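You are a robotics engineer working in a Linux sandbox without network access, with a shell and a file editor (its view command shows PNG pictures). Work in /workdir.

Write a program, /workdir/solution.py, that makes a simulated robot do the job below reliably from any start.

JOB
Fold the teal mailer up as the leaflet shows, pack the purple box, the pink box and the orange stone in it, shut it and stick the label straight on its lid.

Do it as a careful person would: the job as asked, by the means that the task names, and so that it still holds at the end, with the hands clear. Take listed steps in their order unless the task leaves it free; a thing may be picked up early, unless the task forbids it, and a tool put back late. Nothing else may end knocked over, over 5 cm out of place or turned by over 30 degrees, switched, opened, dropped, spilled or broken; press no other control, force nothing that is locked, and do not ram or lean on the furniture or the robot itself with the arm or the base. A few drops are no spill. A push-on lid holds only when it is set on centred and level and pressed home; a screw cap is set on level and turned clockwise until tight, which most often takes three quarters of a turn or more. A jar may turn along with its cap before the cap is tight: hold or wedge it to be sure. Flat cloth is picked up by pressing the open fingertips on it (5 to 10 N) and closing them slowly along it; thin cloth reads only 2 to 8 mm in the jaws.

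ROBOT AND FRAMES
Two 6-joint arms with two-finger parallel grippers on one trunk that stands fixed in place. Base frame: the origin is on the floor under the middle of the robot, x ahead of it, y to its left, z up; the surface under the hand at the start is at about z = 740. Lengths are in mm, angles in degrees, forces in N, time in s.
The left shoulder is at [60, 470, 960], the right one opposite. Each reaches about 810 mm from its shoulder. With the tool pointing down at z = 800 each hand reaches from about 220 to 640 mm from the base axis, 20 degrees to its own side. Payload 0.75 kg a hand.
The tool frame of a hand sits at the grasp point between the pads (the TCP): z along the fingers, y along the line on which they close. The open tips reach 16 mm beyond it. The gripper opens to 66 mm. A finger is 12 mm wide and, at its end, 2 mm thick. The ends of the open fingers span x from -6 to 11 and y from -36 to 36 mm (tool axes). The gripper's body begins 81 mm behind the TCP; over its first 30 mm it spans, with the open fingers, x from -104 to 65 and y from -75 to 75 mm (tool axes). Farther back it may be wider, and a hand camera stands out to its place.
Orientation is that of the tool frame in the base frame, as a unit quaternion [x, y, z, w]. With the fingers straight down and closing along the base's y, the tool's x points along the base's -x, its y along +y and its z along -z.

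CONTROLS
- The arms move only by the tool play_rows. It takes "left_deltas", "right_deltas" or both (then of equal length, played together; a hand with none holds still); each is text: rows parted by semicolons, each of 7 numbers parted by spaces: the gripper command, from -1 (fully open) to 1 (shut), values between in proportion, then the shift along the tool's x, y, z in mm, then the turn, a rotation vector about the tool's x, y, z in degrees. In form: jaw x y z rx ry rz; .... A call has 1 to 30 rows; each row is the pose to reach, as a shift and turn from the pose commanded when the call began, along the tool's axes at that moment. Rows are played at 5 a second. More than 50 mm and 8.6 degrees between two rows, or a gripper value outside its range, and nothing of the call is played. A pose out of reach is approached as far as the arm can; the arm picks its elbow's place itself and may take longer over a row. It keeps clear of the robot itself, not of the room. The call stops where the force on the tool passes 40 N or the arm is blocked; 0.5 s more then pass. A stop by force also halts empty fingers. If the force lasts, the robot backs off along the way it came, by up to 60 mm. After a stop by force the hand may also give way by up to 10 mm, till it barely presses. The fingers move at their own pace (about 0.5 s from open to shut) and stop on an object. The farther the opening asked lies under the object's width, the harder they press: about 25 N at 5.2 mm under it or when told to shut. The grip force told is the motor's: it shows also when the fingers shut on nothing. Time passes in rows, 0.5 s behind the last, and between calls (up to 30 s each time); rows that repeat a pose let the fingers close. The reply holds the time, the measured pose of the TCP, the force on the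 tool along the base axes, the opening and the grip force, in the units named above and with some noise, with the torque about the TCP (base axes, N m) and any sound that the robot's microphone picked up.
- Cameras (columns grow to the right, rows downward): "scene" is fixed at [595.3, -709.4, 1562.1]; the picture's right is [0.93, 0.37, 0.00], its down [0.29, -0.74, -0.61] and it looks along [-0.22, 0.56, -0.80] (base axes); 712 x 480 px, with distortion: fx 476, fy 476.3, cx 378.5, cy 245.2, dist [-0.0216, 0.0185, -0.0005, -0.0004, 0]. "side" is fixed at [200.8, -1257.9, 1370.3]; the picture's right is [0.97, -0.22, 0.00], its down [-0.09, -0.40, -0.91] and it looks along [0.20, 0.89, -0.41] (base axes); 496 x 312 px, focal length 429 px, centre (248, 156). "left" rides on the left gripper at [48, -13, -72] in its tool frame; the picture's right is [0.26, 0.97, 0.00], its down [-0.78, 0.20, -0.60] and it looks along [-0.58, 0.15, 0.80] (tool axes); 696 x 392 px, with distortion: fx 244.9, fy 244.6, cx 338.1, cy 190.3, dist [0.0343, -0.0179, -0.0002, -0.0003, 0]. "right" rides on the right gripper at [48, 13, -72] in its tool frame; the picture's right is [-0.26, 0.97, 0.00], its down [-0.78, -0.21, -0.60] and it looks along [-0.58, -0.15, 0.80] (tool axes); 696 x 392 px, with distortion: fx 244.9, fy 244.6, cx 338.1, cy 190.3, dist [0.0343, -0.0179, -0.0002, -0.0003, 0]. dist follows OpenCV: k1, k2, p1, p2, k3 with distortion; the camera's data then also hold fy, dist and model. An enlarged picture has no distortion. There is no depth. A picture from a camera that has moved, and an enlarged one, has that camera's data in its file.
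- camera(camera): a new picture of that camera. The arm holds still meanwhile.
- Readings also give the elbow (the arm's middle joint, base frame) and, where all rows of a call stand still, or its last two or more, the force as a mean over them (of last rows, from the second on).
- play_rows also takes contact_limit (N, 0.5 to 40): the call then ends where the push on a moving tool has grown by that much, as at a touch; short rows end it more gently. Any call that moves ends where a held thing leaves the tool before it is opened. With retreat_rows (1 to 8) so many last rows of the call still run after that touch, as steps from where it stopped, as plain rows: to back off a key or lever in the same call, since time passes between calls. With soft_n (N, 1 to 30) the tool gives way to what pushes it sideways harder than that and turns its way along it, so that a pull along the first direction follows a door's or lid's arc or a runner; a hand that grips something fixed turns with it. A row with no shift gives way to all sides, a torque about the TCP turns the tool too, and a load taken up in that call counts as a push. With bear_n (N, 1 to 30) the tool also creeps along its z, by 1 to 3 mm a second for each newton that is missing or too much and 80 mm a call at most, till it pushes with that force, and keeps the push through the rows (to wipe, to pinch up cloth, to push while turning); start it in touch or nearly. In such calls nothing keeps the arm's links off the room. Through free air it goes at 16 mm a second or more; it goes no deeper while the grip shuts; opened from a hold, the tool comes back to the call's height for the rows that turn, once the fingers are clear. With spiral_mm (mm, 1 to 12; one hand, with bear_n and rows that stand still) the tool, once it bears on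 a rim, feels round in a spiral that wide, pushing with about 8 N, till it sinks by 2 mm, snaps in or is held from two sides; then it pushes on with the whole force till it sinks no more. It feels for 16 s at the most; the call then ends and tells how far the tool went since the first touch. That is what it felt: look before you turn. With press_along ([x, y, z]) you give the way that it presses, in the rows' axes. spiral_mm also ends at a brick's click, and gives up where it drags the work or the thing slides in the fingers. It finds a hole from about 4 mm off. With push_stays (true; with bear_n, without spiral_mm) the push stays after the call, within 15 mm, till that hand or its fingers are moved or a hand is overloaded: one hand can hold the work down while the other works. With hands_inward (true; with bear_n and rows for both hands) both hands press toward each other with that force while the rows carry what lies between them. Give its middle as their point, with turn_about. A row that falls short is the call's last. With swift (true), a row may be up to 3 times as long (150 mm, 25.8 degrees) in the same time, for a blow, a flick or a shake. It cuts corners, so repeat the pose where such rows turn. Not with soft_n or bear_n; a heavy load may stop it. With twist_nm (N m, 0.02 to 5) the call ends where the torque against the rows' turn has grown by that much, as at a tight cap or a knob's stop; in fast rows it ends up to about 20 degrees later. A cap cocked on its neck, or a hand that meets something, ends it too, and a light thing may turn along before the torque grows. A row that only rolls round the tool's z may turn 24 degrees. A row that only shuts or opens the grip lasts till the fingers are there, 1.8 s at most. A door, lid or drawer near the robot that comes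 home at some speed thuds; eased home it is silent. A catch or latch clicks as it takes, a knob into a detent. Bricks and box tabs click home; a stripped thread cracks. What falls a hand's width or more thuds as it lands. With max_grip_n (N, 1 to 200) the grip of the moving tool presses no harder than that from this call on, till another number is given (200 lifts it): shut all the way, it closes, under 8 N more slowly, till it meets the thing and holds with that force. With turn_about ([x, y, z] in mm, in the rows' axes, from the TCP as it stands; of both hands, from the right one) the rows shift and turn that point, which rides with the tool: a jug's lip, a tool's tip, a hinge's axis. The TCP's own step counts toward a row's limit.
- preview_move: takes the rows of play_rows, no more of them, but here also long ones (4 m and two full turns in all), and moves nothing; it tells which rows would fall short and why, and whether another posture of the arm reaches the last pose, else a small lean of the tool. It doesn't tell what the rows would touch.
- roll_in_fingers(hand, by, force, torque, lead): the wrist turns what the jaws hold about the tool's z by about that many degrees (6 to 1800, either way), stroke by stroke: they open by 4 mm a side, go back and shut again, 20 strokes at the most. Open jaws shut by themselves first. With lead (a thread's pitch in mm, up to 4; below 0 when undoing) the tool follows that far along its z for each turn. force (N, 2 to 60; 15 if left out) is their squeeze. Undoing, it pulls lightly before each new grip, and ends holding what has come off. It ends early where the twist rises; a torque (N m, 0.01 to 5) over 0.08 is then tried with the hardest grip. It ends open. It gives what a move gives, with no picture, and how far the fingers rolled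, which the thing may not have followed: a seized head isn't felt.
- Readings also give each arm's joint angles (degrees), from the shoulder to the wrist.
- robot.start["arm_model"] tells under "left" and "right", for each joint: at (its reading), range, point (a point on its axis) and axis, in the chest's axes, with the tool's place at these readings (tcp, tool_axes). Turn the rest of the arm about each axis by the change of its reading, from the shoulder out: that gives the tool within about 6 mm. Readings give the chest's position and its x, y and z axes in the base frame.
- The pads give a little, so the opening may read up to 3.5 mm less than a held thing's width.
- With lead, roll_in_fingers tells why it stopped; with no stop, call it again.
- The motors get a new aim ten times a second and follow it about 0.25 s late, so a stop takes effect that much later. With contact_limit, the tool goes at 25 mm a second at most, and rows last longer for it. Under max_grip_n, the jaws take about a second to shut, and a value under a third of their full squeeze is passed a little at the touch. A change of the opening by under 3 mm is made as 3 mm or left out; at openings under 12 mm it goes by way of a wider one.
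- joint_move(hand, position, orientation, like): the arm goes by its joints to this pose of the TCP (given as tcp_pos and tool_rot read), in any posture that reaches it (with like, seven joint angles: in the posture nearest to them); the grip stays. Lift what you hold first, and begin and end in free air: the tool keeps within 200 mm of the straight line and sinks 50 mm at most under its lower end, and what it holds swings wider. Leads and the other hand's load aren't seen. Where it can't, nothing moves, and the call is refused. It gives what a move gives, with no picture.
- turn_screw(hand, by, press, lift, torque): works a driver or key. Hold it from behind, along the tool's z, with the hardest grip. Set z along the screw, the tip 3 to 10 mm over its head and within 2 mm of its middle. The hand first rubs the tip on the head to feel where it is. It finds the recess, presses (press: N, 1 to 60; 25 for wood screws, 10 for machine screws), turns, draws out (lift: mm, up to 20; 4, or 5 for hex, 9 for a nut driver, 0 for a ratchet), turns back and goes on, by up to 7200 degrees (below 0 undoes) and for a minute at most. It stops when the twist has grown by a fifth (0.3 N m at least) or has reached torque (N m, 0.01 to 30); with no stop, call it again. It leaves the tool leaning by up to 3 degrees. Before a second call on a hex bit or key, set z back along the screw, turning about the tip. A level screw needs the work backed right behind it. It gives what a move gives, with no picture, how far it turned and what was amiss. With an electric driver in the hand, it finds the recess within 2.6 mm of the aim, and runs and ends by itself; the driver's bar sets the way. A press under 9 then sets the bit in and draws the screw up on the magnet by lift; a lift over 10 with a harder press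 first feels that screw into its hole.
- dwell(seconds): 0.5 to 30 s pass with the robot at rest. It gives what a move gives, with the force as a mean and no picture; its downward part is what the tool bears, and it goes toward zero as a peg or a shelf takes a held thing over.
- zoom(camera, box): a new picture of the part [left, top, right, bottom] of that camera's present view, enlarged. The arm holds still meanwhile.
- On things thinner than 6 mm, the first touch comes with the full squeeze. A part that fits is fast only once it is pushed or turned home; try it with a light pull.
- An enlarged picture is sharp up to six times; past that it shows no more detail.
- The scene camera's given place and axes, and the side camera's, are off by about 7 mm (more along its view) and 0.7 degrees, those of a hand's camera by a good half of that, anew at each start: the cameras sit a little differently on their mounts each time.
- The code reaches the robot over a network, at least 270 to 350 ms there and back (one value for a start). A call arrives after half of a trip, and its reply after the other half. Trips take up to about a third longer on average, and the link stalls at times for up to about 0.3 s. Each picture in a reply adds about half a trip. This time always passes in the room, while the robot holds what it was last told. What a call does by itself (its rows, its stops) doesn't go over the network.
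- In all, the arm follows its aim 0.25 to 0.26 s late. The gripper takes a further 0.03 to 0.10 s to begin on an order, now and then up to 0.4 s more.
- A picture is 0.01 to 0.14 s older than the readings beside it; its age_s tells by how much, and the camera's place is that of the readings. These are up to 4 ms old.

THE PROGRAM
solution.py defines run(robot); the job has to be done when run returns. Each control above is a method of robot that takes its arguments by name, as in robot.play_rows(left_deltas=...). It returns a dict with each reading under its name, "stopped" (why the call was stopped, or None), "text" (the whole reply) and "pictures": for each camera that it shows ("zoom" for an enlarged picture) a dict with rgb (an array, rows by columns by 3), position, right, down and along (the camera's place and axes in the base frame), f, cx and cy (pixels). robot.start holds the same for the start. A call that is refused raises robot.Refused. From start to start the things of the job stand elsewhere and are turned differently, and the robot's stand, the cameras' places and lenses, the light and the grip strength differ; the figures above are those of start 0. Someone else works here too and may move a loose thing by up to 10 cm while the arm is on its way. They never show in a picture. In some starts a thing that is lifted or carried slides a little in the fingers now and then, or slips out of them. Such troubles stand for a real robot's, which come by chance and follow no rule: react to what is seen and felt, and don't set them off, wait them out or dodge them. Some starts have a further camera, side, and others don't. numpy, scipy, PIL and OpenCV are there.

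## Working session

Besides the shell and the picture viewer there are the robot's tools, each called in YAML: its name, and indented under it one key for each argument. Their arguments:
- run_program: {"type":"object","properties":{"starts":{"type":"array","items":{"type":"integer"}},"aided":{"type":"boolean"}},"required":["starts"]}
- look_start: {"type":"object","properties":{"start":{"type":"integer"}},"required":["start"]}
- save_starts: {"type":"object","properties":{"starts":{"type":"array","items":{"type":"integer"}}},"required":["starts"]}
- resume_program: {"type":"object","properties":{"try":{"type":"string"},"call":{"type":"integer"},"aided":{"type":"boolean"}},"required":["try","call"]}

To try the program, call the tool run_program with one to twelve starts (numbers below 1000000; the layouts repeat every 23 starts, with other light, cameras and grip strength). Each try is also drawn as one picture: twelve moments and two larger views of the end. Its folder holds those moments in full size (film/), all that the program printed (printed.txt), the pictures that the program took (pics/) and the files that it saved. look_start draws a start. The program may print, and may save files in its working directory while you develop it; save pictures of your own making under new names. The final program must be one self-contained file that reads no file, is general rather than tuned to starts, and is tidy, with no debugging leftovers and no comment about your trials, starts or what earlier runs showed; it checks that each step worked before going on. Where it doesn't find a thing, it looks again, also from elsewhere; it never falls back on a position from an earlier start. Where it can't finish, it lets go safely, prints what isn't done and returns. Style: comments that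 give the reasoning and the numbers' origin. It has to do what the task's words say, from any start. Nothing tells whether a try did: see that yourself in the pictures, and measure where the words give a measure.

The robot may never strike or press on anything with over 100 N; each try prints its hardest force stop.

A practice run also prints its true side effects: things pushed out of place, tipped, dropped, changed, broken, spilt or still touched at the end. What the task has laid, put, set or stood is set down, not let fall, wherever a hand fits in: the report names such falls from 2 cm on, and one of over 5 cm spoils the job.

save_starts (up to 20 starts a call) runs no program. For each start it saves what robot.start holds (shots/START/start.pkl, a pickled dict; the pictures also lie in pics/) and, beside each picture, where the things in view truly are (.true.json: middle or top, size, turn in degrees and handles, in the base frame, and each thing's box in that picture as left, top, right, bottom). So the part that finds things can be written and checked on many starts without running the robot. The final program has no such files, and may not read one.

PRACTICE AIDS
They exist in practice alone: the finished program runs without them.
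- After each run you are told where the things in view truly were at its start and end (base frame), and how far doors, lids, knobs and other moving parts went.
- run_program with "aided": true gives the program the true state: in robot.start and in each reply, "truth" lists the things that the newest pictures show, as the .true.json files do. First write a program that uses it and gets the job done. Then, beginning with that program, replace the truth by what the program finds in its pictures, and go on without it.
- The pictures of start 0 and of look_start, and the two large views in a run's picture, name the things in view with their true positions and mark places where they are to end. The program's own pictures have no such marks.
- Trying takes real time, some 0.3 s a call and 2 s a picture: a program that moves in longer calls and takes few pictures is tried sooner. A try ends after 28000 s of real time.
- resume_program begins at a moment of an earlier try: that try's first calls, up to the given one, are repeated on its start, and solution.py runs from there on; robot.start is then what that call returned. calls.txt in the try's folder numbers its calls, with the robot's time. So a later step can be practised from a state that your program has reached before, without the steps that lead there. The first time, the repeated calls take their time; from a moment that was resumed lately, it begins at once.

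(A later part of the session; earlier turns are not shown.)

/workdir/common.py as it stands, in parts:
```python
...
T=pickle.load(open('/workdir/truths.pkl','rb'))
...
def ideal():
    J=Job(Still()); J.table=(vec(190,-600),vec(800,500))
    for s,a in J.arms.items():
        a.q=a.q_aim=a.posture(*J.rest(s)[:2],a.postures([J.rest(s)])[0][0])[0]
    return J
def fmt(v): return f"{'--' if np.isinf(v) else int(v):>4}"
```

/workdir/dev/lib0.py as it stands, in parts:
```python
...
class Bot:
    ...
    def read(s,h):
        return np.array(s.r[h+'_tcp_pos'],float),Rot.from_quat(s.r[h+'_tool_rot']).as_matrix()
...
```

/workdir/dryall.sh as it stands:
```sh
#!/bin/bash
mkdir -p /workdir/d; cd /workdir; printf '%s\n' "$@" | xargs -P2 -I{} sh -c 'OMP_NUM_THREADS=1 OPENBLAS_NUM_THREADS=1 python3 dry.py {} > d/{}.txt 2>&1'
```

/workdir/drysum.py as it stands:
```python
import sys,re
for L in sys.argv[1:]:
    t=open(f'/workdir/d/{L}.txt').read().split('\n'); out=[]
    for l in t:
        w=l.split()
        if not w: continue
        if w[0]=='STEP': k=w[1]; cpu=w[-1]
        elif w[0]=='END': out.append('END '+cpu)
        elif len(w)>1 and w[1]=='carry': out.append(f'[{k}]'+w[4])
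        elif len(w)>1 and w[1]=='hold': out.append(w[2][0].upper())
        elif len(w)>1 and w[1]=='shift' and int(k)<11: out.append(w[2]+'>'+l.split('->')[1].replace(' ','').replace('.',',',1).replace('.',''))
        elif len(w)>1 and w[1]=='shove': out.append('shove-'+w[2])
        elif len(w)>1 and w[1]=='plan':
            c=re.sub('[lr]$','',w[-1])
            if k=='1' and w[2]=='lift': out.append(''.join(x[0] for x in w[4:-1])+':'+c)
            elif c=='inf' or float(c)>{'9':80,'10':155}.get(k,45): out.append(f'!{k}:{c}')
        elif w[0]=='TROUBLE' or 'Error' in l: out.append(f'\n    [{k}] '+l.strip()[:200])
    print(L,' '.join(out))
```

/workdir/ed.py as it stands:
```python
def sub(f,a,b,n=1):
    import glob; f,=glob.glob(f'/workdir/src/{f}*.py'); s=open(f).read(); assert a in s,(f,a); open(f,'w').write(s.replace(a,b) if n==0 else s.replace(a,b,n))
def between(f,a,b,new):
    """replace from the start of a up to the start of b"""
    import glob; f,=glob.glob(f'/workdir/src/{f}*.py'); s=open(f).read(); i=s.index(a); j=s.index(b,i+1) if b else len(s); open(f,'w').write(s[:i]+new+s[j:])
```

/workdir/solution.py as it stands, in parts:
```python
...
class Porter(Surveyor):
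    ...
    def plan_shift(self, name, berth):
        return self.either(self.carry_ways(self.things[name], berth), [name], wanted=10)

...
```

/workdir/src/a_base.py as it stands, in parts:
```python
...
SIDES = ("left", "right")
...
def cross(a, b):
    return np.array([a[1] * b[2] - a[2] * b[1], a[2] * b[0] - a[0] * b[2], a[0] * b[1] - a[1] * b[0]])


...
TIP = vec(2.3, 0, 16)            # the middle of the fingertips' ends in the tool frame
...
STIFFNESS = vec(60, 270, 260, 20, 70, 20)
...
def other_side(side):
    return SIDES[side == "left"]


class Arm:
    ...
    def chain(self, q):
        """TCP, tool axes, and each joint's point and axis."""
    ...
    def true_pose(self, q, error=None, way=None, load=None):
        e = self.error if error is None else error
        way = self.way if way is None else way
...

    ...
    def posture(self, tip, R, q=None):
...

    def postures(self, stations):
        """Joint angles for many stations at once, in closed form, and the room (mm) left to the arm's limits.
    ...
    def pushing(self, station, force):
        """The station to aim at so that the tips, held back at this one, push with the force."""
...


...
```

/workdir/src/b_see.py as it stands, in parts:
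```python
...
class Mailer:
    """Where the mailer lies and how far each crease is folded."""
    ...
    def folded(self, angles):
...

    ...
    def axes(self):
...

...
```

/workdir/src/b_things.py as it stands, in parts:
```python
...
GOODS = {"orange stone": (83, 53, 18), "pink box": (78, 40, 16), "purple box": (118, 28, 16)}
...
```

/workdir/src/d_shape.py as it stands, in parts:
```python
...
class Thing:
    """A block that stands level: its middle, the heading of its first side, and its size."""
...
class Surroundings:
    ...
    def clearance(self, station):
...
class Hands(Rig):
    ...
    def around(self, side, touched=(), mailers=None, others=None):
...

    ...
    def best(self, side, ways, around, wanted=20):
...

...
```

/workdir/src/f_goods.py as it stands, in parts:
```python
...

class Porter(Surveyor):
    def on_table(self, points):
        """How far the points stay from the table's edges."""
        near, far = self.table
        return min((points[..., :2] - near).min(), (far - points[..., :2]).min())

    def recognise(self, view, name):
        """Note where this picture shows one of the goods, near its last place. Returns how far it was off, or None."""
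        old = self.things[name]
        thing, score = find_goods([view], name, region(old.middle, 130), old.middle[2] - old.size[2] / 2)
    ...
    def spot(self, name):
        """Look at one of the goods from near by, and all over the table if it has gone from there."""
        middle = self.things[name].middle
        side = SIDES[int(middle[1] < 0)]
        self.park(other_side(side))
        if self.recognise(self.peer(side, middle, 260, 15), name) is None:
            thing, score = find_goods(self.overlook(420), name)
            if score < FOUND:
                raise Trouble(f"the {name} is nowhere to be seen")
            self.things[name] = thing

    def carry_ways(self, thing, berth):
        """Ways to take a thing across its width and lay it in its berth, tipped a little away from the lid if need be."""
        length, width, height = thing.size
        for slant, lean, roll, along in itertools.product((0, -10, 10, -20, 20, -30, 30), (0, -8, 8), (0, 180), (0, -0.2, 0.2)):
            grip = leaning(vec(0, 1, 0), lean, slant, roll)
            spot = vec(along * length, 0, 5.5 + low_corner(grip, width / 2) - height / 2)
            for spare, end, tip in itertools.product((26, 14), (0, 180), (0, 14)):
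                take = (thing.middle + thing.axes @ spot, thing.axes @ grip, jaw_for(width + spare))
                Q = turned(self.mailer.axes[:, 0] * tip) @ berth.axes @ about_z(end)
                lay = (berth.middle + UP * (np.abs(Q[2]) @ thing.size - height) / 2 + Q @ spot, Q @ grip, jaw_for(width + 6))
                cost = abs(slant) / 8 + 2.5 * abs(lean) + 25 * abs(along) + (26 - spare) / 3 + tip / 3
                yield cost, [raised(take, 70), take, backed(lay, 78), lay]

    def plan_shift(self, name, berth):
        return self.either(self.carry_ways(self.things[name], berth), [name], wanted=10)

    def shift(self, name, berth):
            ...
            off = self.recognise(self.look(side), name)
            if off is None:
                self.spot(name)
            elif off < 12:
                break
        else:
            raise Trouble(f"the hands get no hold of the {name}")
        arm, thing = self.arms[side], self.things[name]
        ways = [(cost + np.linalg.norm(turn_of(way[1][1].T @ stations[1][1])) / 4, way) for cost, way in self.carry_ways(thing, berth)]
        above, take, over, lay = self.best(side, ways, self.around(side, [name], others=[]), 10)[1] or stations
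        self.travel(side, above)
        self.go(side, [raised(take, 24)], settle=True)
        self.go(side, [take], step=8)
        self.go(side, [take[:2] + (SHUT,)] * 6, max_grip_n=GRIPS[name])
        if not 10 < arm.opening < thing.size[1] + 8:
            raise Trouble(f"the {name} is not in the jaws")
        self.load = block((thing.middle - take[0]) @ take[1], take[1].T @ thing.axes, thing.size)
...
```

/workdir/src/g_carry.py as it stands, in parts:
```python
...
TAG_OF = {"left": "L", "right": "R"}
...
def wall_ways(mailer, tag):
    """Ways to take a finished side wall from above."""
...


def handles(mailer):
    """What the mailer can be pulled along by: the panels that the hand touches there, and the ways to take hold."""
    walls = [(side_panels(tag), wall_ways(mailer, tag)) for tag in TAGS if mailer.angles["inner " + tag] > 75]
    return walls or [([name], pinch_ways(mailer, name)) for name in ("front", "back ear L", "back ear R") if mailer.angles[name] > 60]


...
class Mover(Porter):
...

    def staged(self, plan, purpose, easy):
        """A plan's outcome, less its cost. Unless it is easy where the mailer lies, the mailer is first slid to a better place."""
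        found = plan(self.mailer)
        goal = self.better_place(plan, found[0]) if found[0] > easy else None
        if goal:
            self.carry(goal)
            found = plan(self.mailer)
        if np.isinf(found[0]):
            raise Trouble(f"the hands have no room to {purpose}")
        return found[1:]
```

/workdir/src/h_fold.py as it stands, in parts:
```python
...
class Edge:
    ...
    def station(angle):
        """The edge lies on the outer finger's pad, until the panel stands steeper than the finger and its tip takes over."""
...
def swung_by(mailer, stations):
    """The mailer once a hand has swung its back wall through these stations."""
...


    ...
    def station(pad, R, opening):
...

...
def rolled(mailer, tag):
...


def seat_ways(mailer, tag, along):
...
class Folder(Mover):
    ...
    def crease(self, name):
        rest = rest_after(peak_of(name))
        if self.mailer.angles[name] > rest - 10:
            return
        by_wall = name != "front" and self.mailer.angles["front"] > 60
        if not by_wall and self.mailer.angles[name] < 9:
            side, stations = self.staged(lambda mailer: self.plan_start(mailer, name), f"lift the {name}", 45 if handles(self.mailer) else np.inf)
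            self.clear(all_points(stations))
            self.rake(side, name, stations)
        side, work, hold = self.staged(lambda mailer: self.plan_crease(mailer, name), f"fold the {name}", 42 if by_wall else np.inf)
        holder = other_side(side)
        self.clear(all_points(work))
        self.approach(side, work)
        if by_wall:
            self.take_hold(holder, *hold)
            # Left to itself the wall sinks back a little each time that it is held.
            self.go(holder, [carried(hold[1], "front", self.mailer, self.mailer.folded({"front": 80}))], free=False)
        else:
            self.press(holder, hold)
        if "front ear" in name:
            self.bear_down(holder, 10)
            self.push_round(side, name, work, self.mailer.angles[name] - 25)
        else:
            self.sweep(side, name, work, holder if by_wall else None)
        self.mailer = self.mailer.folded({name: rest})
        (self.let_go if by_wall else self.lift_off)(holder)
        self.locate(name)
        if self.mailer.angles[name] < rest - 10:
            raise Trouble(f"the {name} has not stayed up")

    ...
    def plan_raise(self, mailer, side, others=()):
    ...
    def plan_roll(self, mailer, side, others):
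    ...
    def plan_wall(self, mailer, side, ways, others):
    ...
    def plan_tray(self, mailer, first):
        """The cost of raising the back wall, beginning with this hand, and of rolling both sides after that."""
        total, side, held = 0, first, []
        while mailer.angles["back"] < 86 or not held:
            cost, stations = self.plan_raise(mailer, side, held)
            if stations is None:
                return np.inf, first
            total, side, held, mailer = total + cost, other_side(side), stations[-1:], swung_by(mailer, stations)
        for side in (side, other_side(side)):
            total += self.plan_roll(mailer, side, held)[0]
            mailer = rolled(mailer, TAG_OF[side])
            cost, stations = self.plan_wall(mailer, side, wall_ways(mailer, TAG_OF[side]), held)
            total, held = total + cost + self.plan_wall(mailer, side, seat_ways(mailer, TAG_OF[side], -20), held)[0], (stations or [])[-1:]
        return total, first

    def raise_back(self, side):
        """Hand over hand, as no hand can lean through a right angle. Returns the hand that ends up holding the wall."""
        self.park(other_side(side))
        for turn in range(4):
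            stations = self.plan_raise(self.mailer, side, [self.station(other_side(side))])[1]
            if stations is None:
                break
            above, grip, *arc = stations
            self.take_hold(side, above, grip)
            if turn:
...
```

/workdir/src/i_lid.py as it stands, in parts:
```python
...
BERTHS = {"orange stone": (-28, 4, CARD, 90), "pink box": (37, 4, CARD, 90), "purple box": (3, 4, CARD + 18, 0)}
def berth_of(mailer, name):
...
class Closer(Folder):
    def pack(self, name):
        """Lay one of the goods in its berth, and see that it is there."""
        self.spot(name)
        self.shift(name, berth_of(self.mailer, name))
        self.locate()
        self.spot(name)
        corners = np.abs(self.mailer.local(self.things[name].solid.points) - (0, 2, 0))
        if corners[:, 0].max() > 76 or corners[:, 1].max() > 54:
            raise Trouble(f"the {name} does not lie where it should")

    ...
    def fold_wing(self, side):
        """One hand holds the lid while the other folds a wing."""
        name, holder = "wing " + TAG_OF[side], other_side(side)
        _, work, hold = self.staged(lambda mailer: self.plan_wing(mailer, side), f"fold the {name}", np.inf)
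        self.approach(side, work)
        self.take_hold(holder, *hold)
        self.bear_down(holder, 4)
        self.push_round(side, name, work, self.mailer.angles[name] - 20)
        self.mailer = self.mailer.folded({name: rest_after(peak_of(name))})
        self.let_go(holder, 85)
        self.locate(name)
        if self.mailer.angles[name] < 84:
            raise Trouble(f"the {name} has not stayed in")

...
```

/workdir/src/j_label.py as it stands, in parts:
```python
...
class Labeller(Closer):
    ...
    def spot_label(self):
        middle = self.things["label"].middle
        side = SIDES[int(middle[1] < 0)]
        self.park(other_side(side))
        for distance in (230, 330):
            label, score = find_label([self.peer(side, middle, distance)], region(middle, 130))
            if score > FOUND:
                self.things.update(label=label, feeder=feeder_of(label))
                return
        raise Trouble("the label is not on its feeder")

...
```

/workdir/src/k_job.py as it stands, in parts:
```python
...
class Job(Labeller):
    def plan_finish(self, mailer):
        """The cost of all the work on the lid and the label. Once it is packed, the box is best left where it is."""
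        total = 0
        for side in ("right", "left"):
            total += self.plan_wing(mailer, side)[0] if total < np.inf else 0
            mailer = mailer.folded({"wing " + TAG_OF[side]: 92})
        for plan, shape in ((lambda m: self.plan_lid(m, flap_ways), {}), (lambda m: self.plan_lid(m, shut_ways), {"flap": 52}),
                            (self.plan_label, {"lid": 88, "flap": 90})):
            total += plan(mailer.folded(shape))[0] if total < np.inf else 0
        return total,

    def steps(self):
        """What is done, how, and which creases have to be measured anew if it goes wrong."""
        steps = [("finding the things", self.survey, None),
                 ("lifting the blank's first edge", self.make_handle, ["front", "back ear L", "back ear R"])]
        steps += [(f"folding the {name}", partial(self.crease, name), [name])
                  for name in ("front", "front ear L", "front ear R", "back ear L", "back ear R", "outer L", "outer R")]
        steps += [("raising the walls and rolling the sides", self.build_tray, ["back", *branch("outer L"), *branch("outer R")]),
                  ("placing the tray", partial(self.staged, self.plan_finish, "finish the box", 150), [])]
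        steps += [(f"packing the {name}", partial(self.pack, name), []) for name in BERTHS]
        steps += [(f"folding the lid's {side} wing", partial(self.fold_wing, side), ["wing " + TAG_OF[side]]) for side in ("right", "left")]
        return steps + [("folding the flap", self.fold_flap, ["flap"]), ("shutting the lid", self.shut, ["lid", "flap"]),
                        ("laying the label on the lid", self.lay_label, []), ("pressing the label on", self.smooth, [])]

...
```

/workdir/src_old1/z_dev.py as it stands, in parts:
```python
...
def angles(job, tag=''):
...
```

```bash
cd /workdir; cat > t53.py <<'E'
exec(open('common.py').read())
J=ideal()
def brief(side,st,m):
    R=m.axes.T@st[-1][1]; return f"{side[0]} z {R[:,2].round(2).tolist()} x {R[:,0].round(1).tolist()} room {J.arms[side].postures(st)[1].min():.0f} gap {J.around(side,GOODS,others=[]).clearance(st[-1]):.0f}"
for x in map(int,sys.argv[1:]):
  for y,yaw in ((-30,-90),(30,-90),(90,-90),(90,-102),(150,-90),(150,-102)):
        m=J.mailer=rolled(rolled(Mailer(x,y,yaw).folded({'back':89}),'L'),'R'); J.things={}; line=''
        for n,at in (('orange stone',(400,-250,30)),('pink box',(400,-250,30)),('purple box',(450,300,30))):
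            J.things[n]=Thing((*at[:2],748),at[2],GOODS[n]); c,side,st=J.plan_shift(n,berth_of(m,n)); line+=fmt(c)+(' '+brief(side,st,m) if st else ''); J.things[n]=berth_of(m,n)
        print(x,y,yaw,line,flush=True)
E
(python3 t53.py 355 405 > a.txt & python3 t53.py 380 > b.txt; wait; cat a.txt b.txt)
```

```text
355 -30 -90    6 r z [0.0, 0.24, -0.97] x [0.0, 1.0, 0.2] room 54 gap 9   9 r z [0.0, 0.24, -0.97] x [0.0, 1.0, 0.2] room 82 gap 6  32 l z [0.0, 0.37, -0.93] x [-1.0, 0.0, 0.0] room 42 gap 7
355 30 -90   11 r z [0.0, 0.41, -0.91] x [0.0, 0.9, 0.4] room 24 gap 6   9 r z [0.0, 0.24, -0.97] x [0.0, 1.0, 0.2] room 56 gap 6  30 l z [-0.17, 0.37, -0.91] x [-1.0, -0.0, 0.2] room 54 gap 6
355 90 -90   --  13 r z [0.0, 0.24, -0.97] x [0.0, 1.0, 0.2] room 19 gap 6  30 l z [-0.17, 0.37, -0.91] x [-1.0, -0.0, 0.2] room 79 gap 6
355 90 -102   --  20 r z [-0.0, 0.24, -0.97] x [0.0, 1.0, 0.2] room 11 gap 6  30 l z [-0.17, 0.37, -0.91] x [-1.0, -0.0, 0.2] room 79 gap 6
355 150 -90   --  --  35 l z [-0.17, 0.37, -0.91] x [-1.0, -0.0, 0.2] room 72 gap 6
355 150 -102   --  --  36 l z [-0.17, 0.37, -0.91] x [-1.0, -0.0, 0.2] room 72 gap 6
405 -30 -90    6 r z [0.0, 0.24, -0.97] x [0.0, 1.0, 0.2] room 38 gap 9   9 r z [0.0, 0.24, -0.97] x [0.0, 1.0, 0.2] room 69 gap 6  33 l z [0.0, 0.37, -0.93] x [-1.0, 0.0, 0.0] room 25 gap 7
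405 30 -90   25 r z [-0.14, 0.34, -0.93] x [0.0, 0.9, 0.3] room 23 gap 12   9 r z [0.0, 0.24, -0.97] x [0.0, 1.0, 0.2] room 41 gap 6  30 l z [-0.17, 0.37, -0.91] x [-1.0, -0.0, 0.2] room 40 gap 6
405 90 -90   --  27 r z [0.0, 0.41, -0.91] x [0.0, 0.9, 0.4] room 9 gap 4  30 l z [-0.17, 0.37, -0.91] x [-1.0, -0.0, 0.2] room 69 gap 6
405 90 -102   --  --  30 l z [-0.17, 0.37, -0.91] x [-1.0, -0.0, 0.2] room 78 gap 6
405 150 -90   --  --  41 l z [0.17, 0.37, -0.91] x [-1.0, 0.0, -0.2] room 25 gap 6
405 150 -102   --  --  40 l z [-0.34, 0.36, -0.87] x [-0.9, -0.1, 0.3] room 33 gap 3
380 -30 -90    6 r z [0.0, 0.24, -0.97] x [0.0, 1.0, 0.2] room 47 gap 9   9 r z [0.0, 0.24, -0.97] x [0.0, 1.0, 0.2] room 76 gap 6  32 l z [0.0, 0.37, -0.93] x [-1.0, 0.0, 0.0] room 34 gap 7
380 30 -90   17 r z [0.0, 0.41, -0.91] x [0.0, 0.9, 0.4] room 15 gap 6   9 r z [0.0, 0.24, -0.97] x [0.0, 1.0, 0.2] room 49 gap 6  30 l z [-0.17, 0.37, -0.91] x [-1.0, -0.0, 0.2] room 47 gap 6
380 90 -90   --  16 r z [0.0, 0.41, -0.91] x [0.0, 0.9, 0.4] room 19 gap 4  30 l z [-0.17, 0.37, -0.91] x [-1.0, -0.0, 0.2] room 76 gap 6
380 90 -102   --  34 r z [0.0, 0.41, -0.91] x [0.0, 0.9, 0.4] room 5 gap 4  30 l z [-0.17, 0.37, -0.91] x [-1.0, -0.0, 0.2] room 79 gap 6
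380 150 -90   --  --  --
380 150 -102   --  --  53 l z [0.17, 0.37, -0.91] x [-1.0, 0.0, -0.2] room 11 gap 6
```

```bash
cd /workdir; python3 - <<'E'
from ed import *
s=open('src/f_goods.py').read(); a=s.index('    def carry_ways'); b=s.index('    def plan_shift'); t=s[a:b]; s=s[:a]+s[b:]
t=''.join(l[4:] if l.strip() else l for l in t.splitlines(True)).replace('(self, thing, berth)','(thing, berth, mailer)').replace('self.mailer','mailer')
s=s.replace('class Porter(','''def side_of(thing):
    return SIDES[int(thing.middle[1] < 0)]


'''+t+'\nclass Porter(').replace('self.carry_ways(self.things[name], berth)','carry_ways(self.things[name], berth, self.mailer)').replace('self.carry_ways(thing, berth)','carry_ways(thing, berth, self.mailer)')
s=s.replace('''        middle = self.things[name].middle
        side = SIDES[int(middle[1] < 0)]
''','''        middle, side = self.things[name].middle, side_of(self.things[name])
''')
open('src/f_goods.py','w').write(s)
sub('j_','''        middle = self.things["label"].middle
        side = SIDES[int(middle[1] < 0)]
''','''        middle, side = self.things["label"].middle, side_of(self.things["label"])
''')
sub('g_','''    walls = [(side_panels''','''    if mailer.angles["lid"] > 45:
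        return []
    walls = [(side_panels''')
sub('g_','purpose, easy)','purpose, easy=1000)')
sub('g_','if found[0] > easy else None','if found[0] > easy and handles(self.mailer) else None')
sub('h_',', 45 if handles(self.mailer) else np.inf)',', 45)')
sub('h_','42 if by_wall else np.inf','42 if by_wall else 1000')
sub('i_',', np.inf)',')',0)
sub('j_',', np.inf)',')',0)
sub('i_','''    def pack(self, name):''','''    def plan_packing(self, mailer):
        """The cost of laying the goods in their berths, each with the hand on whose side it lies."""
        total, packed = 0, []
        for name in BERTHS:
            berth = berth_of(mailer, name)
            ways = [(cost, stations[2:]) for cost, stations in carry_ways(self.things[name], berth, mailer)]
            around = self.around(side_of(self.things[name]), GOODS, [mailer], [])
            around.things += packed
            total, packed = total + self.best(side_of(self.things[name]), ways, around, 10)[0], packed + [berth.solid]
        return total

    def pack(self, name):''')
sub('k_','''        """The cost of all the work on the lid and the label. Once it is packed, the box is best left where it is."""''','''        """The cost of all the work on the lid and the label."""''')
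sub('k_','''        return total,

''','''        return total,

    def place_tray(self):
        """Best is a place that suits the rest of the job too, so that the packed box need not be moved again."""
        def plan(mailer):
            cost = self.plan_packing(mailer)
            return cost + (min(self.plan_finish(mailer)[0], 220) if cost < np.inf else 0),

        self.staged(plan, "pack the box", 200)

''')
sub('k_','''partial(self.staged, self.plan_finish, "finish the box", 150), [])]''','self.place_tray, [])]')
sub('k_','''        steps += [(f"folding the lid's''','''        steps += [("placing the packed tray", partial(self.staged, self.plan_finish, "finish the box", 190), [])]
        steps += [(f"folding the lid's''')
E
sed -i "s/{'9':80,'10':155}/{'9':80,'10':215,'14':160}/" drysum.py; time ./dryall.sh 17 14 8 19 11 22 6 16; python3 drysum.py 17 14 8 19 11 22 6 16
```

```text
17 f:25 [4](355,180,-102) orange>[455,-325] L [9](355,150,-90) L !9:195 [10](355,0,-90) L END cpu=124
14 beR:5 orange>[390,-380] [2](380,180,-90) purple>[360,445] L !2:46 purple>[240,420] [9](380,120,-78) L !9:157 [10](380,0,-90) L END cpu=132
8 beL:6 [2](380,150,-102) L purple>[554,419] [9](355,90,-90) L [10](380,30,-90) R shove-orange 
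    [11] TROUBLE 229 the hands have no room at the orange stone ['pack', 'shift', 'shove']
19 beL:6 !2:71 !2:69 [6](355,150,-102) purple>[348,440] L [9](355,90,-90) L [10](355,0,-90) R END cpu=171
11 f:19 [3](380,120,-102) purple>[516,395] L purple>[546,370] [9](380,60,-90) L [10](380,0,-90) R END cpu=110
22 beR:16 [2](405,90,-90) purple>[600,288] R [9](380,60,-90) L [10](355,0,-90) R shove-pink END cpu=101
6 beL:42 
    [1] TROUBLE 28 the right hand cannot reach [437. 111. 702.] ['make_handle', 'crease', 'press', 'go', 'joint_path']
16 f:20 [4](380,120,-90) pink>[358,-310] L purple>[508,415] [9](355,30,-90) orange>[388,-385] L END cpu=94
real	7m39.227s
user	14m10.968s
sys	0m0.573s
```

```bash
cd /workdir; python3 - <<'E'
from ed import *
between('a_','    def compliance','class Rig','''    def pushing(self, station, force):
        """The station to aim at so that the tips, held back at this one, push with the force."""
        q = self.posture(*station[:2], self.q_aim)[0]
        tcp, R, points, axes = self.chain(q)
        bend = np.degrees(np.cross(axes, tcp + R @ TIP - points) @ force / 1000 / STIFFNESS)
        tcp, R = self.true_pose(q + bend, way=np.zeros(6))
        return (tcp + R @ TIP, R) + tuple(station[2:])


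''')
E
cat > t53.py <<'E'
exec(open('common.py').read())
J=ideal()
def brief(side,st,m):
    R=m.axes.T@st[-1][1]; q,room=J.arms[side].postures(st); return f"{side[0]} z {R[:,2].round(2).tolist()} x {R[:,0].round(1).tolist()} room {room.min():.0f}@{room.argmin()} q{q[room.argmin()].round()}"
for x,y,yaw in ((355,150,-90),(380,120,-90),(380,30,-90)):
    m0=Mailer(x,y,yaw).folded({'front':76,**{f'{n} {t}':a for t in 'LR' for n,a in (('front ear',86),('back ear',88),('outer',42))}})
    for first in SIDES:
        m=J.mailer=m0; side=first; held=[]; print(x,y,yaw,first)
        while m.angles['back']<86:
            c,st=J.plan_raise(m,side,held)
            if st is None: break
            m=swung_by(m,st); print('   ',fmt(c),round(m.angles['back']),brief(side,st,m)); side=other_side(side); held=st[-1:]
        else:
          for side in (side,other_side(side)):
            c,st=J.plan_roll(m,side,held); print('    roll',fmt(c),st and brief(side,st,m)); m=rolled(m,TAG_OF[side])
            c,st=J.plan_wall(m,side,wall_ways(m,TAG_OF[side]),held); print('    wall',fmt(c),fmt(J.plan_wall(m,side,seat_ways(m,TAG_OF[side],-20),held)[0])); held=(st or [])[-1:]
E
python3 t53.py
```

```text
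355 150 -90 left
       1 48 l z [0.03, 0.47, -0.88] x [-0.0, -0.9, -0.5] room 33@9 q[ 40.  21. 122. -51.  21.  85.]
     121 78 r z [-0.03, 0.79, -0.62] x [-0.0, 0.6, 0.8] room 9@1 q[  62.   64.   36.  -20.   69. -114.]
       5 89 l z [0.02, 0.54, -0.84] x [0.0, 0.8, 0.5] room 36@6 q[ 45.  19. 128. -61.  22. -82.]
    roll   20 r z [0.07, 0.41, -0.91] x [0.0, -0.9, -0.4] room 17@24 q[ 71.  61.  48. -26.  69.  81.]
    wall    4    6
    roll   24 l z [-0.07, 0.27, -0.96] x [-0.0, 1.0, 0.3] room 10@18 q[  41.   20.  130.  -18.   13. -124.]
    wall    3    4
355 150 -90 right
380 120 -90 left
       1 48 l z [0.03, 0.47, -0.88] x [-0.0, -0.9, -0.5] room 31@0 q[26. 54. 50. 10. 93. 25.]
      99 78 r z [-0.03, 0.71, -0.71] x [-0.0, 0.7, 0.7] room 9@1 q[  56.   64.   35.  -12.   72. -122.]
       5 89 l z [0.02, 0.54, -0.84] x [0.0, 0.8, 0.5] room 44@7 q[ 46.  23. 120. -57.  25. -85.]
    roll    4 r z [0.07, 0.27, -0.96] x [-0.0, 1.0, 0.3] room 26@1 q[ 54.  25. 111.  -1.  19. -68.]
    wall    3    4
    roll   12 l z [-0.07, 0.27, -0.96] x [-0.0, 1.0, 0.3] room 23@18 q[  42.   24.  122.  -15.   18. -126.]
    wall    3    4
380 120 -90 right
380 30 -90 left
       9 48 l z [0.03, 0.57, -0.82] x [0.0, 0.8, 0.6] room 21@0 q[  36.   55.   45.    9.   90. -145.]
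      11 89 r z [-0.02, 0.57, -0.82] x [-0.0, 0.8, 0.6] room 17@0 q[  44.   54.   42.    5.   88. -138.]
    roll    6 l z [-0.07, 0.17, -0.98] x [-0.0, 1.0, 0.2] room 28@15 q[  51.   27.  113.   15.   19. -104.]
    wall    3    4
    roll    7 r z [0.07, 0.41, -0.91] x [-0.0, 0.9, 0.4] room 50@1 q[  50.   21.  118.  -36.   27. -100.]
    wall    3    4
380 30 -90 right
      27 48 r z [-0.03, 0.67, -0.74] x [-0.0, 0.7, 0.7] room 8@0 q[  43.   60.   34.    6.   89. -138.]
       5 89 l z [0.02, 0.57, -0.82] x [0.0, 0.8, 0.6] room 57@0 q[  40.   43.   63.    5.   78. -143.]
    roll    5 r z [0.07, 0.27, -0.96] x [-0.0, 1.0, 0.3] room 32@1 q[ 48.  17. 123. -10.  21. -65.]
    wall    3    4
    roll    7 l z [-0.07, 0.41, -0.91] x [-0.0, 0.9, 0.4] room 32@1 q[  43.   15.  128.  -40.   21. -102.]
    wall    3    4
```

```bash
cd /workdir && wc -l src/*.py && cat src/a_base.py
```

```text
   350 src/a_base.py
   341 src/b_see.py
   154 src/b_things.py
    85 src/c_cal.py
   236 src/d_shape.py
   120 src/e_survey.py
   148 src/f_goods.py
   164 src/g_carry.py
   416 src/h_fold.py
   147 src/i_lid.py
   119 src/j_label.py
    84 src/k_job.py
   152 src/z_dev.py
  2516 total
import itertools
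import re
from functools import partial

import cv2
import numpy as np
from scipy.optimize import least_squares
from scipy.spatial import ConvexHull
from scipy.spatial.transform import Rotation

TABLE = 740.0
SIDES = ("left", "right")
UP = np.array([0.0, 0.0, 1.0])
SHUT, OPEN = 1.0, -1.0


class Trouble(Exception):
    """A step has not worked."""


# ---------------------------------------------------------------- geometry

def vec(*v):
    return np.array(v, float)


def unit(v):
    v = np.asarray(v, float)
    return v / (np.linalg.norm(v) + 1e-12)


def cross(a, b):
    return np.array([a[1] * b[2] - a[2] * b[1], a[2] * b[0] - a[0] * b[2], a[0] * b[1] - a[1] * b[0]])


def sind(a):
    return np.sin(np.radians(a))


def cosd(a):
    return np.cos(np.radians(a))


def wrap(a, period=360.0):
    return (a + period / 2) % period - period / 2


def turned(v):
    """Rotation matrix of a rotation vector in degrees."""
    return cv2.Rodrigues(np.radians(np.asarray(v, float)))[0]


def turn_of(R):
    """Rotation vector, in degrees, of a rotation matrix."""
    return Rotation.from_matrix(R).as_rotvec(degrees=True)


def about_z(a):
    return turned([0, 0, a])


def nearest_rotation(M):
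    u, _, v = np.linalg.svd(M)
    return u @ v


def tool_axes(z, y):
    """Tool orientation with the fingers along z that close as nearly along y as they can."""
    z = unit(z)
    y = unit(np.asarray(y, float) - z * np.dot(y, z))
    return np.column_stack([cross(y, z), y, z])


def jaw_for(opening):
    return float(np.clip(1 - opening / 33.0, -1, 1))


# ---------------------------------------------------------------- arms

TIP = vec(2.3, 0, 16)            # the middle of the fingertips' ends in the tool frame
JOINTS = [0, 1, 3, 4, 5, 6]      # of the seven angles that are read, the third is a dummy

# What lies between the motors' readings and the true hand, and how large it may be (one sigma):
# joint zeros, play taken up by the load, play taken up by the last motion, the arm's foot
# (shift, turn), and the camera's seat on the hand (shift, turn).
ZERO, LOAD_PLAY, MOVE_PLAY, FOOT, SEAT = slice(0, 6), slice(6, 12), slice(12, 18), slice(18, 24), slice(24, 30)
ERROR_SIGMA = vec(1.5, 1.5, 1.5, 2.5, 3, 3, 0.01, 0.01, 0.01, 0.4, 0.4, 0.4, 0.3, 0.1, 0.1, 0.2, 0.2, 0.2,
                  10, 10, 10, 0.3, 0.3, 0.5, 4, 4, 4, 0.4, 0.4, 0.4)


# How hard each joint pushes per radian that it is held off its command (N m), from the force readings.
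STIFFNESS = vec(60, 270, 260, 20, 70, 20)
# A joint comes to rest this many degrees off its command: SAG for each N m of the arm's weight on it, and
# FRICTION, with 0.06 more for each N m, against its last motion. Fitted to readings after free moves.
SAG = vec(0, 0.134, 0.135, 0.7, 0.4, 0)
FRICTION = vec(0.11, 0.3, 0.25, 0.13, 0.22, 0.17)


def other_side(side):
    return SIDES[side == "left"]


class Arm:
    """One arm's kinematics, its calibration, and what was last commanded and read."""

    def __init__(self, side, start):
        self.side = side
        self.sign = 1 if side == "left" else -1
        model = start["arm_model"][side]
        chest = np.array(start["chest position"], float)
        self.home = np.array(model["at"], float)[JOINTS]
        self.points = np.array(model["point"], float)[JOINTS] + chest
        self.axes = np.array([unit(a) for a in np.array(model["axis"], float)[JOINTS]])
        self.limits = np.array(model["range"], float)[JOINTS] + [3, -3]
        self.home_tcp = np.array(model["tcp"], float) + chest
        self.home_axes = nearest_rotation(np.array(model["tool_axes"], float).T)
        self.error = np.zeros(30)
        self.way = np.zeros(6)                   # the direction in which each joint last moved
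        self.extra_lead = np.zeros((2, 6))       # learnt on top of sag and friction, moving down and moving up
        self.q = self.home.copy()
        self.take(start)
        self.command = (self.tcp, self.tcp_axes)
        self.q_command = self.q.copy()
        self.q_aim = self.q.copy()
        self.jaw = jaw_for(self.opening)
        self.lens = vec(48.2, -12.8 * self.sign, -72.3)      # the hand camera in the tool frame
        self.lens_axes = nearest_rotation(np.array([[0.2564, -0.7758, -0.5765], [0.9665, 0.2058, 0.153], [0, -0.5965, 0.8026]]))
        if side == "right":
            self.lens_axes = np.diag([1, -1, 1]) @ self.lens_axes @ np.diag([-1, 1, 1])

    def chain(self, q):
        """TCP, tool axes, and each joint's point and axis."""
        R, t = np.eye(3), np.zeros(3)
        points, axes = np.empty((6, 3)), np.empty((6, 3))
        for i in range(6):
            points[i], axes[i] = R @ self.points[i] + t, R @ self.axes[i]
            R = R @ turned(self.axes[i] * (q[i] - self.home[i]))
            t = points[i] - R @ self.points[i]
        return R @ self.home_tcp + t, R @ self.home_axes, points, axes

    def load_signs(self, q):
        """Which way the hand's weight pushes each joint (a soft sign of its torque)."""
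        tcp, R, points, axes = self.chain(q)
        centre = tcp - 110 * R[:, 2] - 10 * R[:, 0]
        return np.tanh((np.cross(centre - points, -UP) * axes).sum(1) / 12)

    def lead(self, q, way):
        """How far the command has to lie beyond the joint angles q, for joints that move this way."""
        tcp, R, points, axes = self.chain(q)
        # Upper arm, forearm and hand: the last joint that carries each, its weight in N, and its middle.
        parts = ((1, 8, (points[1] + points[2]) / 2), (2, 8, (points[2] + points[4]) / 2), (5, 10, tcp - R @ vec(10, 0, 110)))
        torque = sum((np.cross(middle - points, -UP) * axes).sum(1) * weight / 1000 * (np.arange(6) <= last) for last, weight, middle in parts)
        return way * (FRICTION + 0.06 * np.abs(torque)) - SAG * torque + np.where(way > 0, self.extra_lead[1], self.extra_lead[0])

    def true_pose(self, q, error=None, way=None, load=None):
        e = self.error if error is None else error
        way = self.way if way is None else way
        load = self.load_signs(q) if load is None else load
        tcp, R = self.chain(q + e[ZERO] + e[LOAD_PLAY] * load - e[MOVE_PLAY] * way)[:2]
        foot = turned(e[FOOT][3:])
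        return self.points[0] + foot @ (tcp - self.points[0]) + e[FOOT][:3], foot @ R

    def solve(self, tcp, R, q):
        """Joint angles near q at which the readings would give this pose, and the miss in mm."""
        q = np.array(q, float)
        for _ in range(40):
            t, Q, points, axes = self.chain(q)
            miss = np.r_[tcp - t, 200 * cv2.Rodrigues(R @ Q.T)[0].ravel()]
            if np.abs(miss).max() < 0.05:
                break
            J = np.vstack([np.cross(axes, t - points).T, 200 * axes.T])
            step = np.degrees(np.linalg.solve(J.T @ J + 20 * np.eye(6), J.T @ miss))
            before, q = q, np.clip(q + step * min(1, 20 / np.abs(step).max()), *self.limits.T)
            if np.abs(q - before).max() < 0.002:
                break
        return q, float(np.linalg.norm(miss))

    def solve_true(self, tcp, R, q):
        """Readings near q at which the hand truly has this pose."""
        e = self.error
        foot = turned(e[FOOT][3:])
        tcp = self.points[0] + foot.T @ (tcp - e[FOOT][:3] - self.points[0])
        q, miss = self.solve(tcp, foot.T @ R, q + e[ZERO])
        return q - e[ZERO] - e[LOAD_PLAY] * self.load_signs(q), miss

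    def take(self, reply):
        side = self.side
        self.tcp = np.array(reply[side + "_tcp_pos"], float)
        self.tcp_axes = Rotation.from_quat(reply[side + "_tool_rot"]).as_matrix()
        self.force = np.array(reply[side + "_ft_force"], float)
        self.opening = float(reply[side + "_opening"])
        # The pose is read more finely than the joint angles are.
        q = self.solve(self.tcp, self.tcp_axes, np.array(reply[side + "_joint angles"], float)[JOINTS])[0]
        self.way = np.clip(self.way + (q - self.q) / 0.3 * (np.abs(q - self.q) > 0.06), -1, 1)
        self.q = q

    def camera_pose(self, q, error=None, way=None, load=None):
        seat = (self.error if error is None else error)[SEAT]
        tcp, R = self.true_pose(q, error, way, load)
        return tcp + R @ (self.lens + seat[:3]), R @ turned(seat[3:]) @ self.lens_axes

    def tip(self):
        """Where the point between the fingertips truly is, and the tool's axes."""
        tcp, R = self.true_pose(self.q)
        return tcp + R @ TIP, R

    def aim(self):
        """Where the fingertips were last sent."""
        tcp, R = self.true_pose(self.q_aim, way=np.zeros(6))
        return tcp + R @ TIP, R

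    def posture(self, tip, R, q=None):
        return self.solve_true(tip - R @ TIP, R, self.q if q is None else q)

    def postures(self, stations):
        """Joint angles for many stations at once, in closed form, and the room (mm) left to the arm's limits.

        The shoulder, elbow and wrist bend in one upright plane, and the wrist's three axes meet in a point."""
        tcp, R0, (_, shoulder, elbow, _, wrist, _), _ = self.chain(vec(0, 0, 90, 0, 0, 0))
        a, b = np.linalg.norm(elbow - shoulder), np.linalg.norm(wrist - elbow)
        crook = np.arctan2(*(elbow - shoulder)[::2])
        R = np.array([s[1] for s in stations])
        x, y, h = (np.array([s[0] for s in stations]) - R @ (TIP + R0.T @ (tcp - wrist)) - self.error[FOOT][:3] - shoulder).T
        span = np.sqrt(x * x + y * y + h * h)
        bend = np.arccos(np.clip((span ** 2 - a * a - b * b) / (2 * a * b), -1, 1))
        heading, upper = np.arctan2(y, x), np.arctan2(np.hypot(x, y), h) - np.arctan2(b * np.sin(bend), a + b * np.cos(bend))
        forearm = Rotation.from_euler("ZY", np.c_[heading, upper + bend - np.pi / 2])
        hand = (forearm.inv() * Rotation.from_matrix(R @ R0.T)).as_euler("XYX")
        mirror = vec(-self.sign, 1, 1, -self.sign, 1, -self.sign)
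        q = np.degrees(np.c_[heading, upper - crook, bend + crook, hand]) * mirror - self.error[ZERO]
        # A degree at a joint counts as 3 mm. The wrist must stay bent, or its two rolling joints would spin.
        room = 3 * np.minimum(np.minimum(q - self.limits[:, 0], self.limits[:, 1] - q)[:, [0, 1, 3, 4, 5]].min(1), q[:, 4] - 10)
        return q, np.minimum(room, np.minimum(a + b - 4 - span, span - 170))

    def pushing(self, station, force):
        """The station to aim at so that the tips, held back at this one, push with the force."""
        q = self.posture(*station[:2], self.q_aim)[0]
        tcp, R, points, axes = self.chain(q)
        bend = np.degrees(np.cross(axes, tcp + R @ TIP - points) @ force / 1000 / STIFFNESS)
        tcp, R = self.true_pose(q + bend, way=np.zeros(6))
        return (tcp + R @ TIP, R) + tuple(station[2:])


class Rig:
    """The robot, moved in true fingertip poses."""

    def __init__(self, robot):
        self.robot = robot
        self.arms = {side: Arm(side, robot.start) for side in SIDES}
        self.reply = robot.start
        self.load = None         # what a hand is carrying, as a solid about its fingertips
        self.clicks = 0

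    def call(self, name, **arguments):
        self.reply = getattr(self.robot, name)(**arguments)
        if "left_tcp_pos" in self.reply:
            for arm in self.arms.values():
                arm.take(self.reply)
        self.clicks += str(self.reply.get("heard")).count("click")
        return self.reply

    def joint_path(self, arm, stations, step, turn, glide):
        """Joint angles and jaw, row by row, through stations (tip, axes[, jaw]) on straight lines.

        The jaw takes its new value as the hand sets out for a station, or glides to it on the way."""
        (tip, R), q, jaw, rows = arm.aim(), arm.q_aim, arm.jaw, []
        for station in stations:
            goal, Q = np.asarray(station[0], float), station[1]
            before, jaw = jaw, station[2] if len(station) > 2 else jaw
            swing, spread = turn_of(R.T @ Q), (jaw - before) * glide
            n = max(1, int(np.ceil(max(np.linalg.norm(goal - tip) / step, np.linalg.norm(swing) / turn, 33 * abs(spread) / step) - 0.01)))
            for f in np.arange(1, n + 1) / n:
                q, miss = arm.posture(tip + (goal - tip) * f, R @ turned(swing * f), q)
                if miss > 6:
                    raise Trouble(f"the {arm.side} hand cannot reach {np.round(goal)}")
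                rows.append((q, jaw - spread * (1 - f)))
            tip, R = goal, Q
        return rows

    def go(self, side, stations, step=30.0, turn=6.0, settle=False, glide=False, **options):
        """Lead a hand's fingertips through stations."""
        self.play(side, self.joint_path(self.arms[side], stations, step, turn, glide), settle, **options)

    def anchor(self, side):
        """Rows count from the last command, which no reading tells. In free air a move by the joints sets it anew."""
        arm = self.arms[side]
        tcp, R = arm.command
        like = np.zeros(7)
        like[JOINTS] = arm.q_command
        try:
            self.call("joint_move", hand=side, position=tcp.tolist(), orientation=Rotation.from_matrix(R).as_quat().tolist(), like=like.tolist())
        except self.robot.Refused:
            pass

    def play(self, side, path, settle=False, from_reading=False, free=True, **options):
        """Play a joint path, leading each joint by what its friction will cost. In free air that lead is learnt on."""
        arm, commands = self.arms[side], []
        last = arm.q - arm.error[MOVE_PLAY] * arm.way if from_reading else arm.q_aim
        lead, way, run = arm.q_command - last, np.zeros(6), np.zeros(6)
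        for q, jaw in path:
            change = q - last
            moving = np.abs(change) > 0.06
            run = np.where(moving, np.where(np.sign(change) == way, run, 0) + np.abs(change), run)
            way = np.where(moving, np.sign(change), way)
            last = np.where(moving, q, last)
            lead = np.where(moving, arm.lead(q, way) + arm.error[MOVE_PLAY] * way, lead)
            commands.append((q, last + lead, jaw))
        self.send(arm, commands, options)
        if free:
            way *= run > 1.5
            surprise = np.clip(arm.q_command - arm.q - arm.lead(arm.q, way), -0.5, 0.5)
            arm.extra_lead += 0.12 * surprise * np.array([way < 0, way > 0])
        if settle and np.linalg.norm(arm.tip()[0] - arm.aim()[0]) > 1.2:
            self.play(side, path[-1:], from_reading=True)

    @staticmethod
    def within_limits(arm, commands):
        """Rows as (aim, command, jaw, TCP, axes), split where a step would pass 50 mm or 8.6 degrees."""
        rows = [(arm.q_aim, arm.q_command, arm.jaw, *arm.command)]
        for aim, command, jaw in commands:
            old_aim, old, _, old_tcp, old_R = rows[-1]
            tcp, R = arm.chain(command)[:2]
            swing = turn_of(old_R.T @ R)
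            parts = int(np.ceil(max(1, np.linalg.norm(tcp - old_tcp) / 44, np.linalg.norm(swing) / 7.6)))
            rows += [(old_aim + f * (aim - old_aim), old + f * (command - old), jaw, old_tcp + f * (tcp - old_tcp), old_R @ turned(f * swing))
                     for f in np.arange(1, parts + 1) / parts]
        return rows[1:]

    def send(self, arm, commands, options):
        """Play rows of (aim, command, jaw), 30 at a call."""
        other = self.arms[other_side(arm.side)]
        resting = (other.q_aim, other.q_command, other.jaw)
        while commands:
            rows, (tcp, R) = self.within_limits(arm, commands), arm.command
            text = "; ".join(" ".join(f"{v:.3f}" for v in np.r_[jaw, R.T @ (p - tcp), turn_of(R.T @ Q)]) for _, _, jaw, p, Q in rows[:30])
            arm.q_aim, arm.q_command, arm.jaw, *arm.command = rows[:30][-1]
            reply = self.call("play_rows", **{arm.side + "_deltas": text}, **options)
            short = [each for each in self.arms.values() if reply["stopped"] or f"{each.side} hand out of reach" in reply["text"]]
            for each in short:
                # The robot has set its command back to where the tool was, and the arm has sagged from there.
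                each.q_aim, each.q_command = each.q.copy(), each.q + each.lead(each.q, np.zeros(6))
                each.command = each.chain(each.q_command)[:2]
                self.anchor(each.side)
            # Card that slides between half-open jaws counts as a lost load. That is no reason to stop.
            slipped = re.search(r"stopped in row (\d+)[^:]*: the held thing left", reply["text"])
            if short and (self.load or not slipped):
                raise Trouble(f"the {arm.side} arm stopped short: {reply['stopped'] or 'out of reach'}")
            if slipped:
                self.send(other, [resting], {})
            commands = [row[:3] for row in rows[min(int(slipped[1]), len(rows) - 1) if slipped else 30:]]
```

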